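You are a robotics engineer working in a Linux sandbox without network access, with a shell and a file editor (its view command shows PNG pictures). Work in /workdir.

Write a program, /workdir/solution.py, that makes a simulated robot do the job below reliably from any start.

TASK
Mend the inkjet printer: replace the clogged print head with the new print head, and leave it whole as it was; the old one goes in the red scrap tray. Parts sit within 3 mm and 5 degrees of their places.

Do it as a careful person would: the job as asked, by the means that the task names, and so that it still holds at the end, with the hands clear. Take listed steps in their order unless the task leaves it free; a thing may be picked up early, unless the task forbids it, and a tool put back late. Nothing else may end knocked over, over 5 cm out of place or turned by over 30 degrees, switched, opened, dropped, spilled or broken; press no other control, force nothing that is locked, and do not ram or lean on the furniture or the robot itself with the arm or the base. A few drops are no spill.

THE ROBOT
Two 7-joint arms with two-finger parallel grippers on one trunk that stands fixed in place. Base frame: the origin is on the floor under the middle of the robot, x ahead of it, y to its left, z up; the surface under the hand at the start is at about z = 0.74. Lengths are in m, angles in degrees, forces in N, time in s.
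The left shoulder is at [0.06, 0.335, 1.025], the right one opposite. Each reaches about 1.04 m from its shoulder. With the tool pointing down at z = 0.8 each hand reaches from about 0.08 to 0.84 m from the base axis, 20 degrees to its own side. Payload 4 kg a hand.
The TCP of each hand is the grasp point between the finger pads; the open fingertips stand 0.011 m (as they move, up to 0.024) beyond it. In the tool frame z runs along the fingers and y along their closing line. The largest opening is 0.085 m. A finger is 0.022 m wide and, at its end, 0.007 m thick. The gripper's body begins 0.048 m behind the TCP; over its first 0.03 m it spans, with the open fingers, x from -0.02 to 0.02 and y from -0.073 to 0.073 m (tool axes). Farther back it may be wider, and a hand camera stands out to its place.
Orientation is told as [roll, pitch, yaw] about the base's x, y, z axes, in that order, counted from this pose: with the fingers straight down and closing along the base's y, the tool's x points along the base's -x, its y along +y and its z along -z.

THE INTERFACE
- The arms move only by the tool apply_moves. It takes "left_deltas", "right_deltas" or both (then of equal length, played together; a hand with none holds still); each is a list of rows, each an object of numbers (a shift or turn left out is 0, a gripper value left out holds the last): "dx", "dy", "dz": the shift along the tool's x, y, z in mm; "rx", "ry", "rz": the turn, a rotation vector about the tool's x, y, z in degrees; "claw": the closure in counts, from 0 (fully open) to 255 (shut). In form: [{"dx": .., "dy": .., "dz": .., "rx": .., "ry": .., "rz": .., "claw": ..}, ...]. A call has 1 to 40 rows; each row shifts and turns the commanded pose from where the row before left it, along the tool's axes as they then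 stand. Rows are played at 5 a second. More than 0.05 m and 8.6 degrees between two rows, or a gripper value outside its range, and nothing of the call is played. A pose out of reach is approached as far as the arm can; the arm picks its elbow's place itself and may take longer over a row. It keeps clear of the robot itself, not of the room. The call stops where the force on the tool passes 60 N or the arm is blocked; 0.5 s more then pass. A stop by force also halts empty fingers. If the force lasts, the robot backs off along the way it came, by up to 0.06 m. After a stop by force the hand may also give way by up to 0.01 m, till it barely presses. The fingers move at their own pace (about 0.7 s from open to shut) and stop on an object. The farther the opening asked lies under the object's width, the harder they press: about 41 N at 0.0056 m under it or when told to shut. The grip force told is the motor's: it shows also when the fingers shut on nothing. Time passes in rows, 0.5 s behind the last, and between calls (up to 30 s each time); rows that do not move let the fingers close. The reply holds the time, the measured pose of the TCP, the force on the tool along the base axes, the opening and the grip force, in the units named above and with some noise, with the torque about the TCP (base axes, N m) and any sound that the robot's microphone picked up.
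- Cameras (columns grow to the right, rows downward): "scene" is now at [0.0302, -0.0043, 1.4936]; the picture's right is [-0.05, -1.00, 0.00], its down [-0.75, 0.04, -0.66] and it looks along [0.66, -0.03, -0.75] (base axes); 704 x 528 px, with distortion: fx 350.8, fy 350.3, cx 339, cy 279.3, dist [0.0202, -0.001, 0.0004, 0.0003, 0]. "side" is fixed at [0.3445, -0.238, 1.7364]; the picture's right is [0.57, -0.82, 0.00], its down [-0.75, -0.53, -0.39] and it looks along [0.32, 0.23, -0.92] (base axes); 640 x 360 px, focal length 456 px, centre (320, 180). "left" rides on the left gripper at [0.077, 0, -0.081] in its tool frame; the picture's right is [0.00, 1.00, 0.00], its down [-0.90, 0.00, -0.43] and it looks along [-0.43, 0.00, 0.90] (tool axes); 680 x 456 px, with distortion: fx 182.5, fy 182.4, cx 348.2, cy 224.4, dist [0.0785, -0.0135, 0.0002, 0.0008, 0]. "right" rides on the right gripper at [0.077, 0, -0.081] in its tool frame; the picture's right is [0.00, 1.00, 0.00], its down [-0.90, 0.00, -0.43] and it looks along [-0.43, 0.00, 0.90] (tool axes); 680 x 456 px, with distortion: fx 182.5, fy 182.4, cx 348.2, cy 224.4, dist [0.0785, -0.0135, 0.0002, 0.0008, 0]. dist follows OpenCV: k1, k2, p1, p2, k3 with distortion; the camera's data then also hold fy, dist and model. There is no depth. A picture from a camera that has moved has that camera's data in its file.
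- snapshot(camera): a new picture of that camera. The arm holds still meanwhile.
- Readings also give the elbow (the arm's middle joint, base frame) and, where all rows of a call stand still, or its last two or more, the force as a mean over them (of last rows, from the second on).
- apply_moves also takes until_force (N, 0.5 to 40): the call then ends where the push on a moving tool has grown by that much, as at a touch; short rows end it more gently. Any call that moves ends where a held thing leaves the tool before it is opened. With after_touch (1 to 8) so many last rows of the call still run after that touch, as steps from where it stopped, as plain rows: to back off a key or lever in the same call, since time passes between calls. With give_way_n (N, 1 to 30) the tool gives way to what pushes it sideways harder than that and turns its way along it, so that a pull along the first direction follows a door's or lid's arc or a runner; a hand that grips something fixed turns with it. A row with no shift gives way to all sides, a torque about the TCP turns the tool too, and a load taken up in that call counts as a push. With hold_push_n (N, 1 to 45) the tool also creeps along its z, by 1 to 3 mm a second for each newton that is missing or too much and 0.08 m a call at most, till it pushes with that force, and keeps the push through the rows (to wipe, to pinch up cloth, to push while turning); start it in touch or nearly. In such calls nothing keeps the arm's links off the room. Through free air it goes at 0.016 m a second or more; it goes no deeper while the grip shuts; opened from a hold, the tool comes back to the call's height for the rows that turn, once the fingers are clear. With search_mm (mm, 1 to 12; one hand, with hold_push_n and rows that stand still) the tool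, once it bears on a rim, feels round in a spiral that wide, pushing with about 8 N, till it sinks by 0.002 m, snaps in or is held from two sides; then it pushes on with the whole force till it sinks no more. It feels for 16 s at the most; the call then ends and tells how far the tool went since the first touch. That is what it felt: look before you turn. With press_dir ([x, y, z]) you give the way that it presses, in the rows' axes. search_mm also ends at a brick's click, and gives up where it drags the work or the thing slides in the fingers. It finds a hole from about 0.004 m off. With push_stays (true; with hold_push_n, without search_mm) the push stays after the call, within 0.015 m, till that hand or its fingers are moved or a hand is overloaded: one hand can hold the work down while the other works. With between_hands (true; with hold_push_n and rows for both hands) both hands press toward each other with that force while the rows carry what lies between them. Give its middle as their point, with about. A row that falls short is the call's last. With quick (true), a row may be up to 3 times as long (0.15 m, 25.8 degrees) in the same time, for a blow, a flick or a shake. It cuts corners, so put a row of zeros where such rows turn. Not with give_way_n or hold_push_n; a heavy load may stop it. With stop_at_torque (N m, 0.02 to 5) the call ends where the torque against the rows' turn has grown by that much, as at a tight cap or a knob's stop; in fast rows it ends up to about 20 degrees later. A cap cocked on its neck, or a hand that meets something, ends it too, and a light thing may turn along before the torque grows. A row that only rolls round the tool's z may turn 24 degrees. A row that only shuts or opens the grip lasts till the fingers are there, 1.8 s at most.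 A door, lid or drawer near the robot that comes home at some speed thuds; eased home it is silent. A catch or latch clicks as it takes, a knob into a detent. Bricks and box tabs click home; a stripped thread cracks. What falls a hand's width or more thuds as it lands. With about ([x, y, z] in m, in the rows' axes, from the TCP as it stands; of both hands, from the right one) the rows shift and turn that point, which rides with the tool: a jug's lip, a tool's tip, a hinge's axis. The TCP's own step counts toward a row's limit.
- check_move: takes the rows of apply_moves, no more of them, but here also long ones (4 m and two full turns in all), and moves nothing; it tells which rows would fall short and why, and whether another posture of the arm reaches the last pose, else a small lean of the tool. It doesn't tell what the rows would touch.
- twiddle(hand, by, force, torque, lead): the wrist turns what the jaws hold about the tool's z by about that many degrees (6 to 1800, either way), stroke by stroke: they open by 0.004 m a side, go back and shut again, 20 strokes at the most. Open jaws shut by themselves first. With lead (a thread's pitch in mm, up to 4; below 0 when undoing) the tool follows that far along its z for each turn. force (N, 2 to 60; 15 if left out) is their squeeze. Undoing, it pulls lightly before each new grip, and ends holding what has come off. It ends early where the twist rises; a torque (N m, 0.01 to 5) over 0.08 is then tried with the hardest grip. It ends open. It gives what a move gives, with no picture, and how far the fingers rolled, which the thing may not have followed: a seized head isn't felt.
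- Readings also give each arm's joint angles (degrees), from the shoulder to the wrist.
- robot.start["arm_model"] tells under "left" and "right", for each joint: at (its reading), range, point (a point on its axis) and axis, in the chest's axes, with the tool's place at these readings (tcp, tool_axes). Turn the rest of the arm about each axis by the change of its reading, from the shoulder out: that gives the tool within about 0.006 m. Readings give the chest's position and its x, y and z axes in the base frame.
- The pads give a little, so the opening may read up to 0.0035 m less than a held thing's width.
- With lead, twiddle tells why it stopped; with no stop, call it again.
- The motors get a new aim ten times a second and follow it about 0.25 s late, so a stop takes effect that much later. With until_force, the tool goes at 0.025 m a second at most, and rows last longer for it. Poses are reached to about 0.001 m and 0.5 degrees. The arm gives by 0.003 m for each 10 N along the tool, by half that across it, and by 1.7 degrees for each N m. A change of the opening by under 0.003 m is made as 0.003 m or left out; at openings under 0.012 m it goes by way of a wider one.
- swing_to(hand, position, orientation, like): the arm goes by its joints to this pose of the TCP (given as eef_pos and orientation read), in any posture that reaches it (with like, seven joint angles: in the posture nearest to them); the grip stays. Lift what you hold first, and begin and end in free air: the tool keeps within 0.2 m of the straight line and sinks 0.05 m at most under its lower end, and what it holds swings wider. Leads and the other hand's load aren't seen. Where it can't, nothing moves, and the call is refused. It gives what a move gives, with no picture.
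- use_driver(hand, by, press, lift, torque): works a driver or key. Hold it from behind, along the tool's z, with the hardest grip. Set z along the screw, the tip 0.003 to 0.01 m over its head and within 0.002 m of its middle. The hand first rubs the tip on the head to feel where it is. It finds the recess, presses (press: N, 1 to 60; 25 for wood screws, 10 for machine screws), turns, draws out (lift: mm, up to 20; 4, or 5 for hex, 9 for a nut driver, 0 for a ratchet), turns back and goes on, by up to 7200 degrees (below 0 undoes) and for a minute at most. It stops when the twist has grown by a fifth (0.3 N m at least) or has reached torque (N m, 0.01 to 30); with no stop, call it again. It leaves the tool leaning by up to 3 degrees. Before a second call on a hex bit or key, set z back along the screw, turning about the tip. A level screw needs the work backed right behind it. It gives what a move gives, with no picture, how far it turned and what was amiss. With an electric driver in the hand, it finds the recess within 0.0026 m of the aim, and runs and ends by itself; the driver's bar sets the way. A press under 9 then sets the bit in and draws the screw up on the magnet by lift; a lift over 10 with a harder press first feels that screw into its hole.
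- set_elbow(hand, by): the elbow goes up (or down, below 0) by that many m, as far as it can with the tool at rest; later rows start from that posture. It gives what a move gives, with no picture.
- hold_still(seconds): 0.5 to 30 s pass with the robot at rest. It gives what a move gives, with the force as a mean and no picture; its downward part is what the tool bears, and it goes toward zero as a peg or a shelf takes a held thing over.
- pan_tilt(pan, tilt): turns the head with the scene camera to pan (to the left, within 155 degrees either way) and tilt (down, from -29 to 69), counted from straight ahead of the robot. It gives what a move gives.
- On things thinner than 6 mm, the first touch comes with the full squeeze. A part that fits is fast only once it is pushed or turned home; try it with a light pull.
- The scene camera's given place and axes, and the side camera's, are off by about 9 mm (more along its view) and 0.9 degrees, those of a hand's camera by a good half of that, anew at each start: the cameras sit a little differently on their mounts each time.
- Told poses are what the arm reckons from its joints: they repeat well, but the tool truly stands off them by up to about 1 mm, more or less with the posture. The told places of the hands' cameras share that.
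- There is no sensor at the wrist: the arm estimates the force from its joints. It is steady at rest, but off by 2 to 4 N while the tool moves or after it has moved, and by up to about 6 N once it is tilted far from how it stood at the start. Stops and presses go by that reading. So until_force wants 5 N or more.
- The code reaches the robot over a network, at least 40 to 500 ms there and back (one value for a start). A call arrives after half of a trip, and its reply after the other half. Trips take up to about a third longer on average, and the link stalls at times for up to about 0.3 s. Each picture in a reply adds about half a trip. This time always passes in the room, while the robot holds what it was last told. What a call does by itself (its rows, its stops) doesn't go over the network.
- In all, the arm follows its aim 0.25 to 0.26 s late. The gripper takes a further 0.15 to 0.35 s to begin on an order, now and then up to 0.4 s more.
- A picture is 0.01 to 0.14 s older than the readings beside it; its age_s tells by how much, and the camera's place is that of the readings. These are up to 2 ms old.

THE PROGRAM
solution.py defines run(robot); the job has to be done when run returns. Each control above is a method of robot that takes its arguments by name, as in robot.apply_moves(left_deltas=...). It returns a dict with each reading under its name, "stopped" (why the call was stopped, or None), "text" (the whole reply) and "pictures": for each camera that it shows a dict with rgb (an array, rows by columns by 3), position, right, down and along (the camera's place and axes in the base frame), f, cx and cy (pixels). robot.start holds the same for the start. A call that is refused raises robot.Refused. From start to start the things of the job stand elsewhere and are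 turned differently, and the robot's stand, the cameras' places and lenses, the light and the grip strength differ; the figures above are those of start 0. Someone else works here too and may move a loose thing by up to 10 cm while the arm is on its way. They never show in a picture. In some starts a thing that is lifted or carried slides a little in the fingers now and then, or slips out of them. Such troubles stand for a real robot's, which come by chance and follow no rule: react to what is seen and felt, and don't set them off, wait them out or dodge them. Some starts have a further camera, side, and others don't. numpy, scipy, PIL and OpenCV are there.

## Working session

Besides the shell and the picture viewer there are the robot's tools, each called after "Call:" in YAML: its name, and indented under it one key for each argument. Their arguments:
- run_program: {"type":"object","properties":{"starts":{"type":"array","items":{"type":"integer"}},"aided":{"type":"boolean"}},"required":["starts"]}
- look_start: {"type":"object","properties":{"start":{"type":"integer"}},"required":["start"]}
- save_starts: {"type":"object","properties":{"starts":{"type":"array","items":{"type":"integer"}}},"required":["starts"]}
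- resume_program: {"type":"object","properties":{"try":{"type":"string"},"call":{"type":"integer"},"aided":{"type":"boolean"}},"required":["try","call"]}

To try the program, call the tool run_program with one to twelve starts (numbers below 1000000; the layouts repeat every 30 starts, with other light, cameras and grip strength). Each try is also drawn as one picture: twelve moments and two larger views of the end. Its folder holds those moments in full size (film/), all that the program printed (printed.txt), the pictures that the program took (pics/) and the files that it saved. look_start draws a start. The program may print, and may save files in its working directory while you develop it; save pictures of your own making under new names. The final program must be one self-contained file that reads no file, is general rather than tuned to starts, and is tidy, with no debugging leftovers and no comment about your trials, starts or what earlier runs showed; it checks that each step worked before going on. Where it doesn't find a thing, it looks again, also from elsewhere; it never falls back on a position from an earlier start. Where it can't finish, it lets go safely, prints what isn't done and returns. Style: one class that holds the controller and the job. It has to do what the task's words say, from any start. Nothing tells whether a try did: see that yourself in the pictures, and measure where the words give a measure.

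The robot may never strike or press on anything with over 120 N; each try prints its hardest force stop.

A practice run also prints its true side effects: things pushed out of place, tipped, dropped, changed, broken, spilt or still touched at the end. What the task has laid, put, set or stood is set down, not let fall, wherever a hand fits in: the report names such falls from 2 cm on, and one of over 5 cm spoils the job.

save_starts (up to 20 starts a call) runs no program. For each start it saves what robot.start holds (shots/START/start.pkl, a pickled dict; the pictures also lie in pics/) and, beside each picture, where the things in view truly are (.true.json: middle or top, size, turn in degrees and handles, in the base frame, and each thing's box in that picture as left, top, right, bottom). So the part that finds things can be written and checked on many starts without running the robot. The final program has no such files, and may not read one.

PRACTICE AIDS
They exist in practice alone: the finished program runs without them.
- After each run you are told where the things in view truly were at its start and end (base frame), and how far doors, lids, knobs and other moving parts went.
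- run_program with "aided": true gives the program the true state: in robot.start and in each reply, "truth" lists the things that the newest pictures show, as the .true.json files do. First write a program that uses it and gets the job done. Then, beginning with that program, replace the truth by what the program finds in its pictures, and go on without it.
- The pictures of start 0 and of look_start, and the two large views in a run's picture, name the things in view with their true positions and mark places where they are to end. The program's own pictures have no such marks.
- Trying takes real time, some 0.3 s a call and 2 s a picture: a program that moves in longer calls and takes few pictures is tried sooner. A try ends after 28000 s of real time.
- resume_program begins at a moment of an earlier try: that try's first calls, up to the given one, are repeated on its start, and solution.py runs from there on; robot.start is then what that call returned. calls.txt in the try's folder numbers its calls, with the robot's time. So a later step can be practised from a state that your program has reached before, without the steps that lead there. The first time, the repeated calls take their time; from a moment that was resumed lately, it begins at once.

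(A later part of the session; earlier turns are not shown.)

View /workdir/runs/044_start93/film.png

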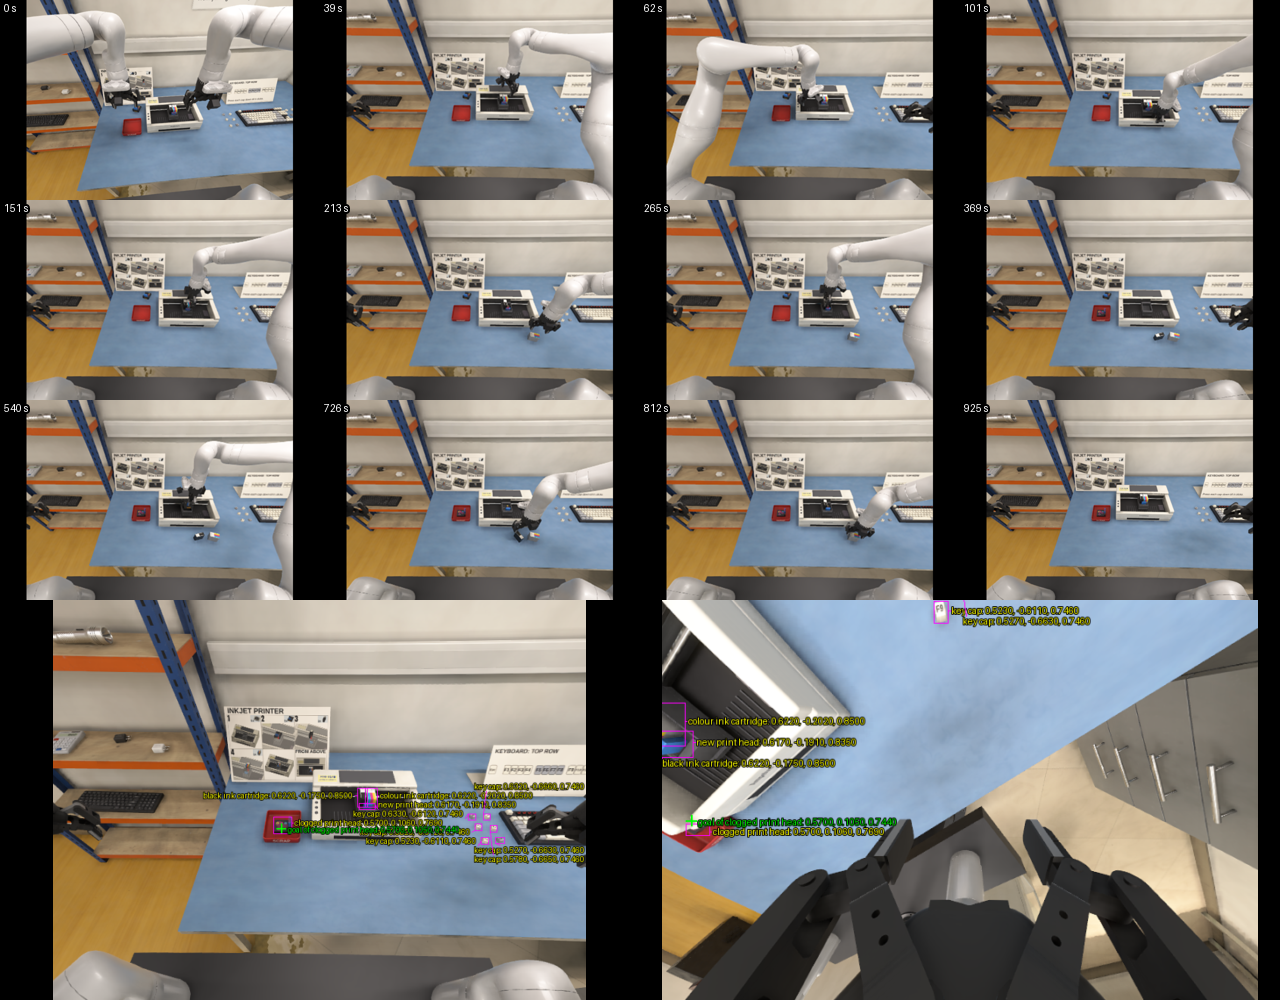

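View /workdir/runs/044_start89/film.png

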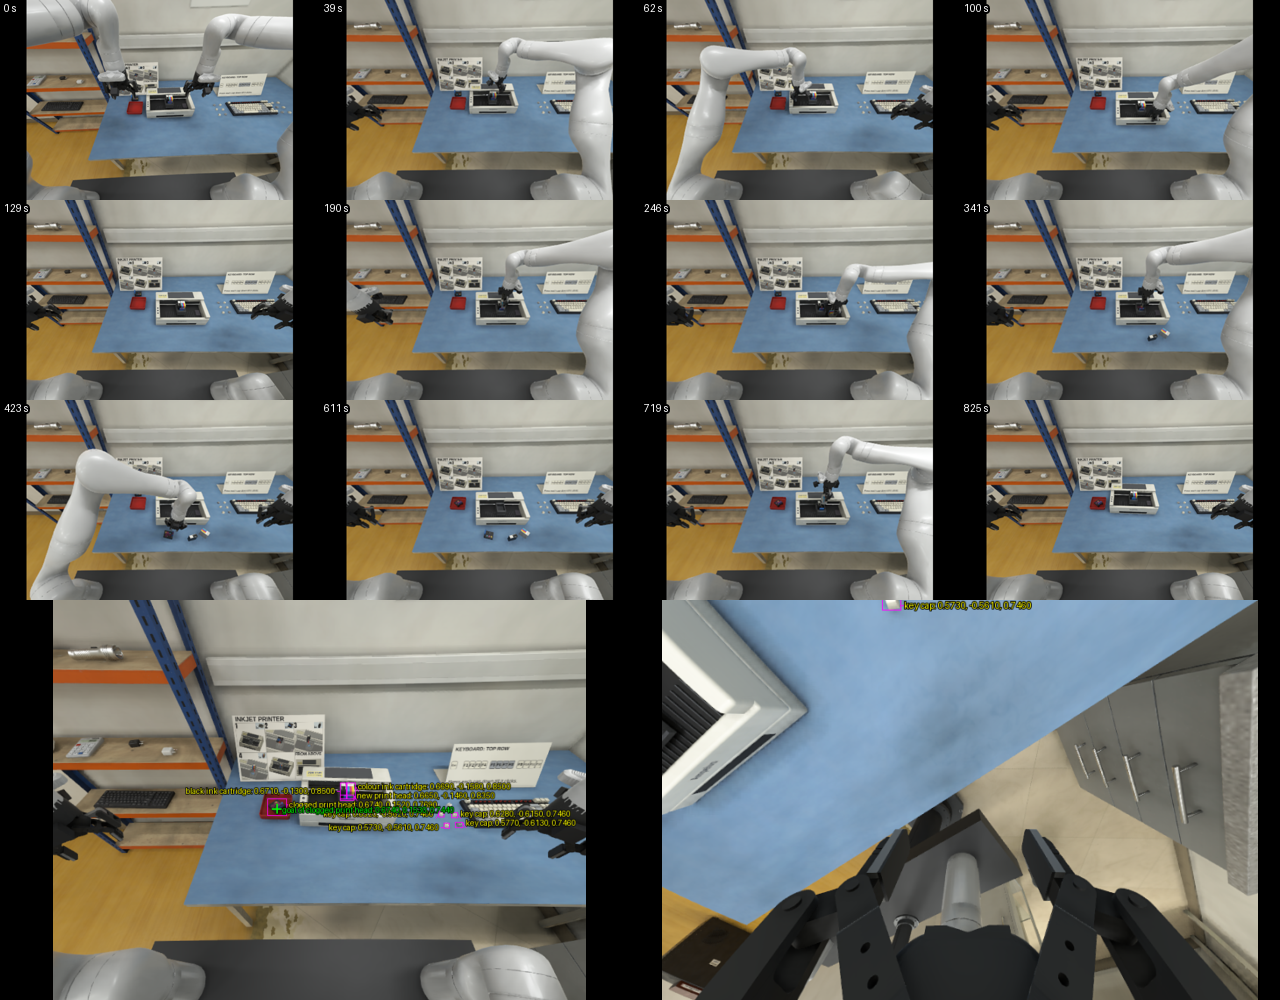

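```bash
cd /workdir && python3 - <<'E'
from PIL import Image, ImageDraw
import glob
ims=[]
for d in sorted(glob.glob('runs/044_start*')):
    f=sorted(glob.glob(d+'/film/*'))[-1]
    im=Image.open(f).convert('RGB'); w,h=im.size
    c=im.crop((int(w*.22),int(h*.30),int(w*.80),int(h*.72))).resize((612,333),Image.LANCZOS)
    ImageDraw.Draw(c).text((4,4),d[-7:],fill=(255,0,0)); ims.append(c)
S=Image.new('RGB',(612*3,333*4))
for i,c in enumerate(ims): S.paste(c,((i%3)*612,(i//3)*333))
S.save('dev/ends_044.png')
E
sed -n 1,420p solution.py
```

```text
"""Changes the print head of an inkjet printer.

The things are modelled as painted boxes and found by their colours and edges. The printer is drawn within the right
arm's strong reach, and the left hand holds it down while the right one pulls off the cartridges and the old head.
The old head goes in the tray, the new head and the cartridges are pressed in till they snap, and the printer is slid
back. A part that is dropped or has been moved is looked for and taken up again.
"""
import contextlib
import functools
import itertools
from types import SimpleNamespace

import cv2
import numpy as np
from scipy.spatial import ConvexHull
from scipy.spatial.transform import Rotation

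MM = 1e-3
UP, LEVEL = np.array([0.0, 0.0, 1.0]), np.array([1.0, 1.0, 0.0])
TABLE_Z = 0.74
AIR = -1
TABLE, DARK, GREY, WHITE, BLUE, CYAN, MAGENTA, YELLOW, RED, STAIN, ORANGE, SLATE, NOTE = range(13)
PAINTS = np.array([  # red, green, blue, spread of the log brightness, spread of the hue
    (0.71, 0.95, 1.19, 0.35, 0.04), (0.26, 0.28, 0.30, 0.45, 0.07), (0.60, 0.67, 0.72, 0.28, 0.06),
    (1.15, 1.22, 1.22, 0.38, 0.05), (0.31, 0.56, 0.92, 0.35, 0.12), (0.41, 0.94, 1.21, 0.30, 0.12),
    (0.99, 0.50, 0.77, 0.35, 0.18), (1.19, 1.11, 0.41, 0.35, 0.15), (0.82, 0.30, 0.29, 0.40, 0.20),
    (0.50, 0.31, 0.45, 0.35, 0.13), (0.80, 0.57, 0.25, 0.40, 0.17), (0.51, 0.55, 0.59, 0.25, 0.05),
    (1.31, 1.36, 1.04, 0.25, 0.09)], np.float32)
COLOURS = PAINTS[:, :3]


# ---------------------------------------------------------------- poses (4 x 4 matrices)

def rigid(shift=(0, 0, 0), turn=(0, 0, 0)):
    """Pose or poses from a shift in metres and a rotation vector in degrees."""
    shift, turn = np.broadcast_arrays(np.asarray(shift, float), np.asarray(turn, float))
    pose = np.tile(np.eye(4), shift.shape[:-1] + (1, 1))
    matrices = Rotation.from_rotvec(np.radians(turn).reshape(-1, 3)).as_matrix()
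    pose[..., :3, :3] = matrices.reshape(shift.shape[:-1] + (3, 3))
    pose[..., :3, 3] = shift
    return pose


def inverse(pose):
    return np.linalg.inv(pose)


def place(pose, points):
    """Points of a pose's frame in the frame that the pose is given in."""
    return points @ np.swapaxes(pose[..., :3, :3], -1, -2) + pose[..., None, :3, 3]


def shifted(pose, shift):
    return rigid(shift) @ pose


def nudged(pose, shift, turn):
    """A pose shifted, and turned about its own origin, along the base's axes."""
    return rigid(pose[..., :3, 3] + shift, turn) @ shifted(pose, -pose[..., :3, 3])


def turn_of(pose):
    return Rotation.from_matrix(pose[..., :3, :3]).as_rotvec(degrees=True)


def yaw_of(pose):
    return np.degrees(np.arctan2(pose[..., 1, 0] - pose[..., 0, 1], pose[..., 0, 0] + pose[..., 1, 1]))


def tilt_of(pose):
    return np.degrees(np.arccos(np.clip(pose[..., 2, 2], -1, 1)))


def yawed(angles):
    return rigid(turn=np.multiply.outer(angles, UP))


def gap(first, second):
    """Distance and angle between two poses."""
    step = inverse(first) @ second
    return np.linalg.norm(step[:3, 3]), np.linalg.norm(turn_of(step))


def close(first, second, distance, angle):
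    return np.less(gap(first, second), (distance, angle)).all()


def alike(poses, pose):
    """Which poses lie near a pose and are turned about the same way."""
    near = np.linalg.norm(poses[..., :2, 3] - pose[:2, 3], axis=-1) < 0.06
    return near & (np.einsum("...ij,ij", poses[..., :3, :3], pose[:3, :3]) > 2.96)


def unit(vectors):
    return vectors / np.maximum(np.linalg.norm(vectors, axis=-1, keepdims=True), 1e-9)


def grid(*axes):
    """All combinations of the values on the axes, one to a row."""
    return np.stack(np.meshgrid(*axes, indexing="ij"), -1).reshape(-1, len(axes))


def spread(low, high, pitch):
    """Middles of equal cells, each about one pitch long."""
    count = max(1, round((high - low) / pitch))
    return low + (np.arange(count) + 0.5) * (high - low) / count


# ---------------------------------------------------------------- shapes (painted boxes)

def blocks(rows, marks=(), dots=()):
    """A shape from rows (x0, x1, y0, y1, z0, z1, paint) and dots (x, y, z, radius, paint), in mm.

    Marks are flat rows that lie on a face; dots lie on a face that looks up."""
    def corners(table):
        return np.sort(np.reshape([row[:6] for row in table], (-1, 3, 2)), -1).swapaxes(1, 2) * MM
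    return SimpleNamespace(
        boxes=corners(rows), paints=[row[6] for row in rows],
        marks=corners(marks), mark_paints=[row[6] for row in marks],
        dots=[(np.array(dot[:3]) * MM, dot[3] * MM, dot[4]) for dot in dots])


def within(box, points, margin=0.0):
    return ((points >= box[0] - margin) & (points <= box[1] + margin)).all(-1)


def paint_at(shape, points):
    paint = np.full(points.shape[:-1], AIR)
    for box, colour in zip(shape.boxes, shape.paints):
        paint[within(box, points)] = colour
    solid = paint != AIR
    for box, colour in zip(shape.marks, shape.mark_paints):
        paint[solid & within(box, points, (box[0] == box[1]) * 0.4 * MM)] = colour
    for middle, radius, colour in shape.dots:
        near = np.linalg.norm(points - middle, axis=-1) < radius
        paint[solid & near & (abs(points[..., 2] - middle[2]) < 0.4 * MM)] = colour
    return paint


def add_skin(shape, pitch):
    """Gives the shape sample points on its outer faces, with normals and paints."""
    points, normals = [], []
    for box, axis, side in itertools.product(shape.boxes, range(3), range(2)):
        face = grid(*[[box[side, k]] if k == axis else spread(*box[:, k], pitch) for k in range(3)])
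        points.append(face)
        normals.append(np.tile(np.eye(3)[axis] * (2 * side - 1), (len(face), 1)))
    points, normals = np.vstack(points), np.vstack(normals)
    keep = np.flatnonzero(paint_at(shape, points + 0.2 * MM * normals) == AIR)
    keep = np.random.default_rng(0).permutation(keep)
    shape.skin, shape.normals = points[keep], normals[keep]
    shape.skin_paints = paint_at(shape, shape.skin - 0.2 * MM * shape.normals)


def add_outline(shape, pitch, rounded):
    """Gives the shape sample points on its edges and paint borders, with the faces that meet there."""
    rows = []
    for box, axis in itertools.product([*shape.boxes, *shape.marks], range(3)):
        if box[0, axis] < box[1, axis]:
            line = grid(*[spread(*box[:, k], pitch) if k == axis else np.unique(box[:, k]) for k in range(3)])
            rows += [(point, np.eye(3)[axis - 1], np.eye(3)[axis - 2]) for point in line]
    for middle, radius, _ in shape.dots:
        for angle in spread(0, 2 * np.pi, min(pitch / radius, 0.7)):
            outward = np.array([np.cos(angle), np.sin(angle), 0])
            rows.append((middle + radius * outward, outward, UP))
    points, first, second = map(np.array, zip(*rows))
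    around = np.stack([first + second, second - first, -first - second, first - second], 1)
    paint = paint_at(shape, points[:, None] + 0.2 * MM * around)
    solid = paint != AIR
    flat = (solid.sum(1) == 2) & (np.where(solid, paint, 99).min(1) != paint.max(1))
    corner = solid.sum(1) == 1
    outward = -(around * solid[..., None]).sum(1)
    faces = np.stack([unit(axis * (outward * axis).sum(1, keepdims=True)) for axis in (first, second)], 1)
    faces[flat] = unit(outward[flat])[:, None]
    keep = np.flatnonzero(flat | corner)
    keep = keep[np.unique(points[keep].round(5), axis=0, return_index=True)[1]]
    keep = np.random.default_rng(0).permutation(keep)
    shape.outline, shape.faces = points[keep], faces[keep]
    shape.tangents = np.cross(first, second)[keep]
    shape.roundness = rounded * (corner & (paint.max(1) == shape.paints[0]))[keep]


def resting_turns(corners):
    """The turns that lay a shape on each large face of its hull, the upright one first."""
    hull = ConvexHull(corners)
    sides = corners[hull.simplices[:, 1:]] - corners[hull.simplices[:, :1]]
    normals, face = np.unique(hull.equations[:, :3].round(4) + 0, axis=0, return_inverse=True)
    areas = np.bincount(face.ravel(), np.linalg.norm(np.cross(sides[:, 0], sides[:, 1]), axis=1) / 2)
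    normals = np.array(sorted(normals[areas > 700 * MM ** 2], key=lambda normal: normal[2]))
    return rigid(turn=unit(np.cross(normals + (1e-6, 0, 0), -UP)) * np.degrees(np.arccos(-normals[:, 2:])))


def underside(shape, poses):
    """The height of a shape's lowest corner, counted from its frame's origin."""
    return (poses[..., 2, :3] @ shape.corners.T).min(-1)


def with_yaws(turns, step=15):
    """Each of the turns at each heading."""
    return (yawed(np.arange(0, 360, step))[:, None] @ turns).reshape(-1, 4, 4)


def model(rows, marks=(), dots=(), pitch=2.5, rounded=0.0):
    """Blocks with all that is needed to see them; the first one's edges are rounded by so many mm."""
    shape = blocks(rows, marks, dots)
    add_skin(shape, 2 * pitch * MM)
    add_outline(shape, pitch * MM, rounded * MM)
    shape.corners = np.vstack([grid(*box.T) for box in shape.boxes])
    shape.rests = resting_turns(shape.corners)
    return shape


def cast(things, origin, rays, table=True):
    """Follows rays to the first of the (shape, pose) pairs or the table: their lengths and paints."""
    reach = (TABLE_Z - origin[2]) / np.minimum(rays[:, 2], -1e-6) if table else np.full(len(rays), np.inf)
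    paint = np.full(len(rays), TABLE)
    for shape, pose in things:
        start, ways = (origin - pose[:3, 3]) @ pose[:3, :3], rays @ pose[:3, :3] + 1e-12
        before, slopes = reach.copy(), 1 / ways.T
        for box in shape.boxes:
            low, high = (box[0] - start)[:, None] * slopes, (box[1] - start)[:, None] * slopes
            enter, leave = np.minimum(low, high).max(0), np.maximum(low, high).min(0)
            reach = np.where((enter > 0) & (enter < leave) & (enter < reach), enter, reach)
        hit = reach < before
        found = paint_at(shape, start + ways[hit] * (reach[hit, None] + 0.02 * MM))
        paint[hit] = np.where(found == AIR, shape.paints[0], found)
    return reach, paint


# ---------------------------------------------------------------- the things
# Each part's frame lies in the middle of its bounds, turned as it sits in the printer:
# x to the back, y to the left. The printer's frame lies on the table under the head's seat.

def head_model(stains=(), smears=()):
    return model(
        [(-31.7, 31.5, -26.2, 26.2, -24.5, -11, DARK), (-31.7, -22.6, -26.2, 26.2, -11, 5, DARK),
         (-31.7, -24.1, -14.6, 14.6, 5, 24.5, BLUE)],
        marks=[(-31.7, -31.7, -11, 11, -22, -10, ORANGE), *smears],
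        dots=[*stains, (-10, -11, -11, 5, CYAN), (5, -11, -11, 5, MAGENTA), (20, -11, -11, 5, YELLOW),
              (5, 16, -11, 2.8, GREY)])


def cartridge_model(half, body, stripes):
    marks = [(-19, 25, 1 - half, half - 1, 26, 26, WHITE)]
    for low, high, paint in stripes:
        marks += [(-26.3, 4.1, low, high, 26, 26, paint), (-26.3, -26.3, low, high, 1, 26, paint)]
    return model([(-26.3, 26.3, -half, half, -25.5, 26, body)], marks)


SHAPES = {
    "printer": model(
        [(-100, 148, -189, 189, 0, 48, WHITE), (-100, -81, -160, 160, 48, 82, WHITE),
         (-97, 58, 160, 186, 48, 108, WHITE), (-97, 58, -186, -160, 48, 108, WHITE),
         (58, 145, -186, 186, 48, 120, WHITE), (52, 58, -160, 160, 48, 107, DARK),
         (71.5, 137, -111, 91, 120, 123, SLATE),
         (-81, 52, -160, 160, 48, 49, DARK), (-44, 44, -32, 32, 49, 70, DARK),
         (-44, 44, 27, 32, 70, 100, DARK), (-44, 44, -32, -27, 70, 100, DARK),
         (-44, -33, -27, 27, 70, 100, DARK), (33, 44, -27, 27, 70, 100, DARK)],
        marks=[(76, 111, 99, 168, 120, 120, NOTE), (-100, -100, -112, 112, 8, 26, DARK)],
        dots=[(x, 172.5, 108, 5.7, SLATE) for x in (-59.7, -37.1, -14.5)], pitch=4, rounded=10),
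    "tray": model(
        [(-64, 64, -64, 64, 0, 4, RED), (-64, 64, 61, 64, 4, 29, RED), (-64, 64, -64, -61, 4, 29, RED),
         (61, 64, -61, 61, 4, 29, RED), (-64, -61, -61, 61, 4, 29, RED)], pitch=4, rounded=2),
    "colour cartridge": cartridge_model(15.1, GREY, [(-12.6, -4.2, YELLOW), (-4.2, 4.2, MAGENTA), (4.2, 12.6, CYAN)]),
    "black cartridge": cartridge_model(10.1, DARK, [(-7.2, 7.2, DARK)]),
    "new head": head_model(),
    "old head": head_model([(-8, 0, -11, 10.5, STAIN), (14, -7, -11, 12, STAIN), (12, 13, -11, 8, STAIN)],
                           [(-31.7, -24.1, -8, 13, 24.5, 24.5, STAIN), (-31.7, -31.7, -8, 13, 10, 24.5, STAIN)]),
}
SEATS = {"colour cartridge": rigid((0.005, -0.011, 0.11)), "black cartridge": rigid((0.005, 0.016, 0.11)),
         "new head": rigid((0, 0, 0.095)), "old head": rigid((0, 0, 0.095))}
RIM_Z = TABLE_Z + 0.1  # of the carriage that takes the head


def tip_length(width):
    """How far the fingertips stand beyond the grasp point."""
    return np.interp(width, (0, 0.03, 0.053, 0.07, 0.085), (0.024, 0.023, 0.0205, 0.0165, 0.011))


def gripper_shape(width):
    """Fingers, knuckles, body, wrist and camera in the tool's frame."""
    pad, tip = width / 2 / MM, tip_length(width) / MM
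    rows = [(-38, 38, -42, 42, -125, -78), (-47, 47, -47, 47, -350, -125), (-60, -38, -20, 20, -125, -75),
            (55, 102, -20, 20, -125, -70), (40, 85, -48, 48, -175, -125)]
    for side in (-1, 1):
        rows += [(-11, 11, side * pad, side * (pad + 7), tip - 8, tip),
                 (-11, 11, side * pad, side * (pad + 14), tip - 38, tip - 8),
                 (-19, 19, side * max(pad - 3, 0), side * (pad + 26), -48, tip - 38),
                 (-14, 14, side * (pad + 26), side * (48 + pad / 2), -48, tip - 56),
                 (-20, 20, 0, side * (63 + pad / 4), -95, -48)]
    return blocks([row + (DARK,) for row in rows])


# ---------------------------------------------------------------- pictures

def make_view(picture, correction, blockers):
    """An undistorted picture whose colours are scaled so that the table has its usual blue."""
    lens = np.array([[picture["f"], 0, picture["cx"]], [0, picture.get("fy", picture["f"]), picture["cy"]], [0, 0, 1]])
    distortion = np.array(picture.get("dist", np.zeros(5)), float)
    image = cv2.undistort(np.float32(picture["rgb"]) + 1, lens, distortion)
    valid = cv2.undistort(np.ones(image.shape[:2], np.float32), lens, distortion) > 0.999
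    told = rigid(picture["position"])
    told[:3, :3] = Rotation.from_matrix(np.transpose([picture[key] for key in ("right", "down", "along")])).as_matrix()
    pixels = image[valid][::7]
    red, green, blue = pixels.T
    lit = green > 0.8 * np.median(green)
    bluish = pixels[lit & (blue > 1.2 * red) & (green > 1.08 * red) & (blue > 1.04 * green)]
    table = np.median(bluish, 0) if len(bluish) > 100 else COLOURS[TABLE] * 160
    image *= np.float32(COLOURS[TABLE] / table)
    valid = cv2.erode(np.uint8(valid), np.ones((7, 7)), borderValue=0)
    return SimpleNamespace(image=image, valid=valid, lens=lens, pose=told @ correction, blockers=blockers)


def project(view, points):
    """Pixels of base-frame points; points behind the camera fall outside the picture."""
    local = (points - view.pose[:3, 3]) @ view.pose[:3, :3]
    return local[..., :2] / np.maximum(local[..., 2:], 1e-4) * np.diag(view.lens)[:2] + view.lens[:2, 2]


def rays_through(view, pixels):
    flat = (pixels - view.lens[:2, 2]) / np.diag(view.lens)[:2]
    return unit(np.column_stack([flat, np.ones(len(flat))])) @ view.pose[:3, :3].T


def look_up(image, pixels):
    """Values at the nearest pixels; those outside get the border's."""
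    nearest = np.clip(pixels + 0.5, 0, (image.shape[1] - 1, image.shape[0] - 1)).astype(int)
    return image[nearest[..., 1], nearest[..., 0]]


def unblocked(view, pixels, distances):
    """Which pixels are inside the picture and not hidden by a gripper."""
    reach = cast(view.blockers, view.pose[:3, 3], rays_through(view, pixels), table=False)[0]
    return (look_up(view.valid, pixels) > 0) & (reach > distances)


# ---------------------------------------------------------------- fitting shapes to edges

SHADINGS = np.array([0.6, 1, 1.7])  # how much more light one side of an edge may get than the other


def match_edges(view, shape, pose, things, span):
    """Pairs the visible points of a shape's outline with the picture's edges, up to span pixels away."""
    eye = view.pose[:3, 3]
    points, tangents = place(pose, shape.outline), shape.tangents @ pose[:3, :3].T
    distances, pixels = np.linalg.norm(points - eye, axis=1), project(view, points)
    along = project(view, points + MM * tangents) - pixels
    across = unit(along)[:, ::-1] * (1, -1)
    facing = np.einsum("nfk,nk->nf", shape.faces @ pose[:3, :3].T, unit(eye - points)).max(1)
    keep = np.flatnonzero((facing > 0.1) & unblocked(view, pixels, distances))
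    keep = keep[cast(things, eye, unit(points[keep] - eye))[0] > distances[keep] - 2 * MM]
    paints = np.stack([cast(things, eye, rays_through(view, pixels[keep] + side * across[keep]))[1]
                       for side in (-3, -0.6, 0.6, 3)], 1)
    steps, plain = np.diff(COLOURS[paints], axis=1), paints[:, 1] == paints[:, 2]
    steps[plain] = abs(steps[plain]) + [[0], [0.05], [0]]
    strongest = np.einsum("nkc,nc->nk", steps, steps[:, 1]).argmax(1) == 1
    sharp = (shape.roundness[keep] == 0) & (shape.faces[keep, 0] != shape.faces[keep, 1]).any(1)
    usable = strongest & (sharp | ~plain)
    keep, steps, plain, paints = keep[usable], steps[usable, 1], plain[usable], paints[usable]
    offsets = np.arange(-span - 1, span + 1.1, 0.5)
    lines = np.float32(pixels[keep, None] + offsets[:, None] * across[keep, None])
    profile = cv2.remap(view.image, lines, None, cv2.INTER_LINEAR) if len(keep) else np.zeros((0, len(offsets), 3))
    lit = unit(COLOURS[paints[:, 2]] * SHADINGS[:, None, None] - COLOURS[paints[:, 1]])
    rise = np.einsum("nkc,snc->snk", profile[:, 2:] - profile[:, :-2], lit).max(0)
    peaks = (rise[:, 1:-1] >= rise[:, :-2]) & (rise[:, 1:-1] > rise[:, 2:])
    full = 0.15 * np.linalg.norm(steps, axis=1, keepdims=True) * (0.4 + profile.mean((1, 2))[:, None]) + 0.03
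    strength = np.clip(rise[:, 1:-1] / full, 0, 1.5) * peaks
    best, rows = (strength / (1 + (offsets[2:-2] / span) ** 2)).argmax(1), np.arange(len(keep))
    before, peak, after = (rise[rows, best + k] for k in range(3))
    found = offsets[best + 2] + np.clip(0.25 * (after - before) / (2 * peak - before - after + 1e-9), -0.25, 0.25)
    return SimpleNamespace(
        points=points[keep], across=across[keep], targets=pixels[keep] + found[:, None] * across[keep], offsets=found,
        strength=np.minimum(strength[rows, best], 1), length=np.linalg.norm(along[keep], axis=1) * (1 - 0.5 * plain),
        noise=np.hypot(0.5 + 0.2 * plain, shape.roundness[keep] * view.lens[0, 0] / distances[keep]))


def unpack(states, slack, pivot, mount_slack):
    """The motions of a group and of a camera's mount, from states that count in slacks.

    A slack says how far off each may be: three shifts in mm and three turns in degrees."""
    moves = np.split(states * np.r_[slack, mount_slack] * np.tile([MM, MM, MM, 1, 1, 1], 2), 4, axis=-1)
    return pivot @ rigid(*moves[:2]) @ inverse(pivot), rigid(*moves[2:])


def fit(views, group, others, slack, pivot, mount_slack=(0,) * 6, state=np.zeros(12), spans=(5, 3, 2, 2)):
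    """Moves a rigid group of (shape, pose) pairs about a pivot, and the camera on its mount, till the edges agree.

    Returns the group's motion, the mount's and the share of the edges found."""
    def arrange(state):
        motion, mount = unpack(state, slack, pivot, mount_slack)
        return motion, mount, [SimpleNamespace(**{**vars(view), "pose": view.pose @ mount}) for view in views]

    def misses(state):
        trial, _, seen = arrange(state)
        step = trial @ inverse(motion)
        return np.concatenate([((project(seen[k], place(step, match.points)) - match.targets) * match.across).sum(1)
                               for k, match in matches])

    for span in spans:
        motion, _, seen = arrange(state)
        moved = [(shape, motion @ pose) for shape, pose in group]
        matches = [(k, match_edges(view, *thing, moved + others, span))
                   for k, view in enumerate(seen) for thing in moved]
        strength, noise, length = np.hstack([(match.strength, match.noise, match.length) for _, match in matches])
        error = misses(state)
        slopes = np.stack([misses(state + step) - error for step in 0.01 * np.eye(12)], 1) / 0.01
        change = np.zeros(12)
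        for width in (0.6 * span, 0.4 * span, 0.3 * span):
            outlying = (error + slopes @ change) / np.maximum(width, noise)
            weight = 0.2 * (strength / noise / (1 + outlying ** 2)) ** 2
            change = -np.linalg.solve(slopes.T * weight @ slopes + np.eye(12), slopes.T * weight @ error + state)
        state = state + change
    agree = np.minimum(2 * strength, 1) * np.exp(-0.5 * ((error + slopes @ change) / (1.5 * noise)) ** 2)
    return *arrange(state)[:2], (agree * length).sum() / (length.sum() + 3)


# ---------------------------------------------------------------- maps of the table top

CELL = 2 * MM
MAP_CORNER = np.array([0.0, -0.9])
MAP_SHAPE = (900, 600)
```

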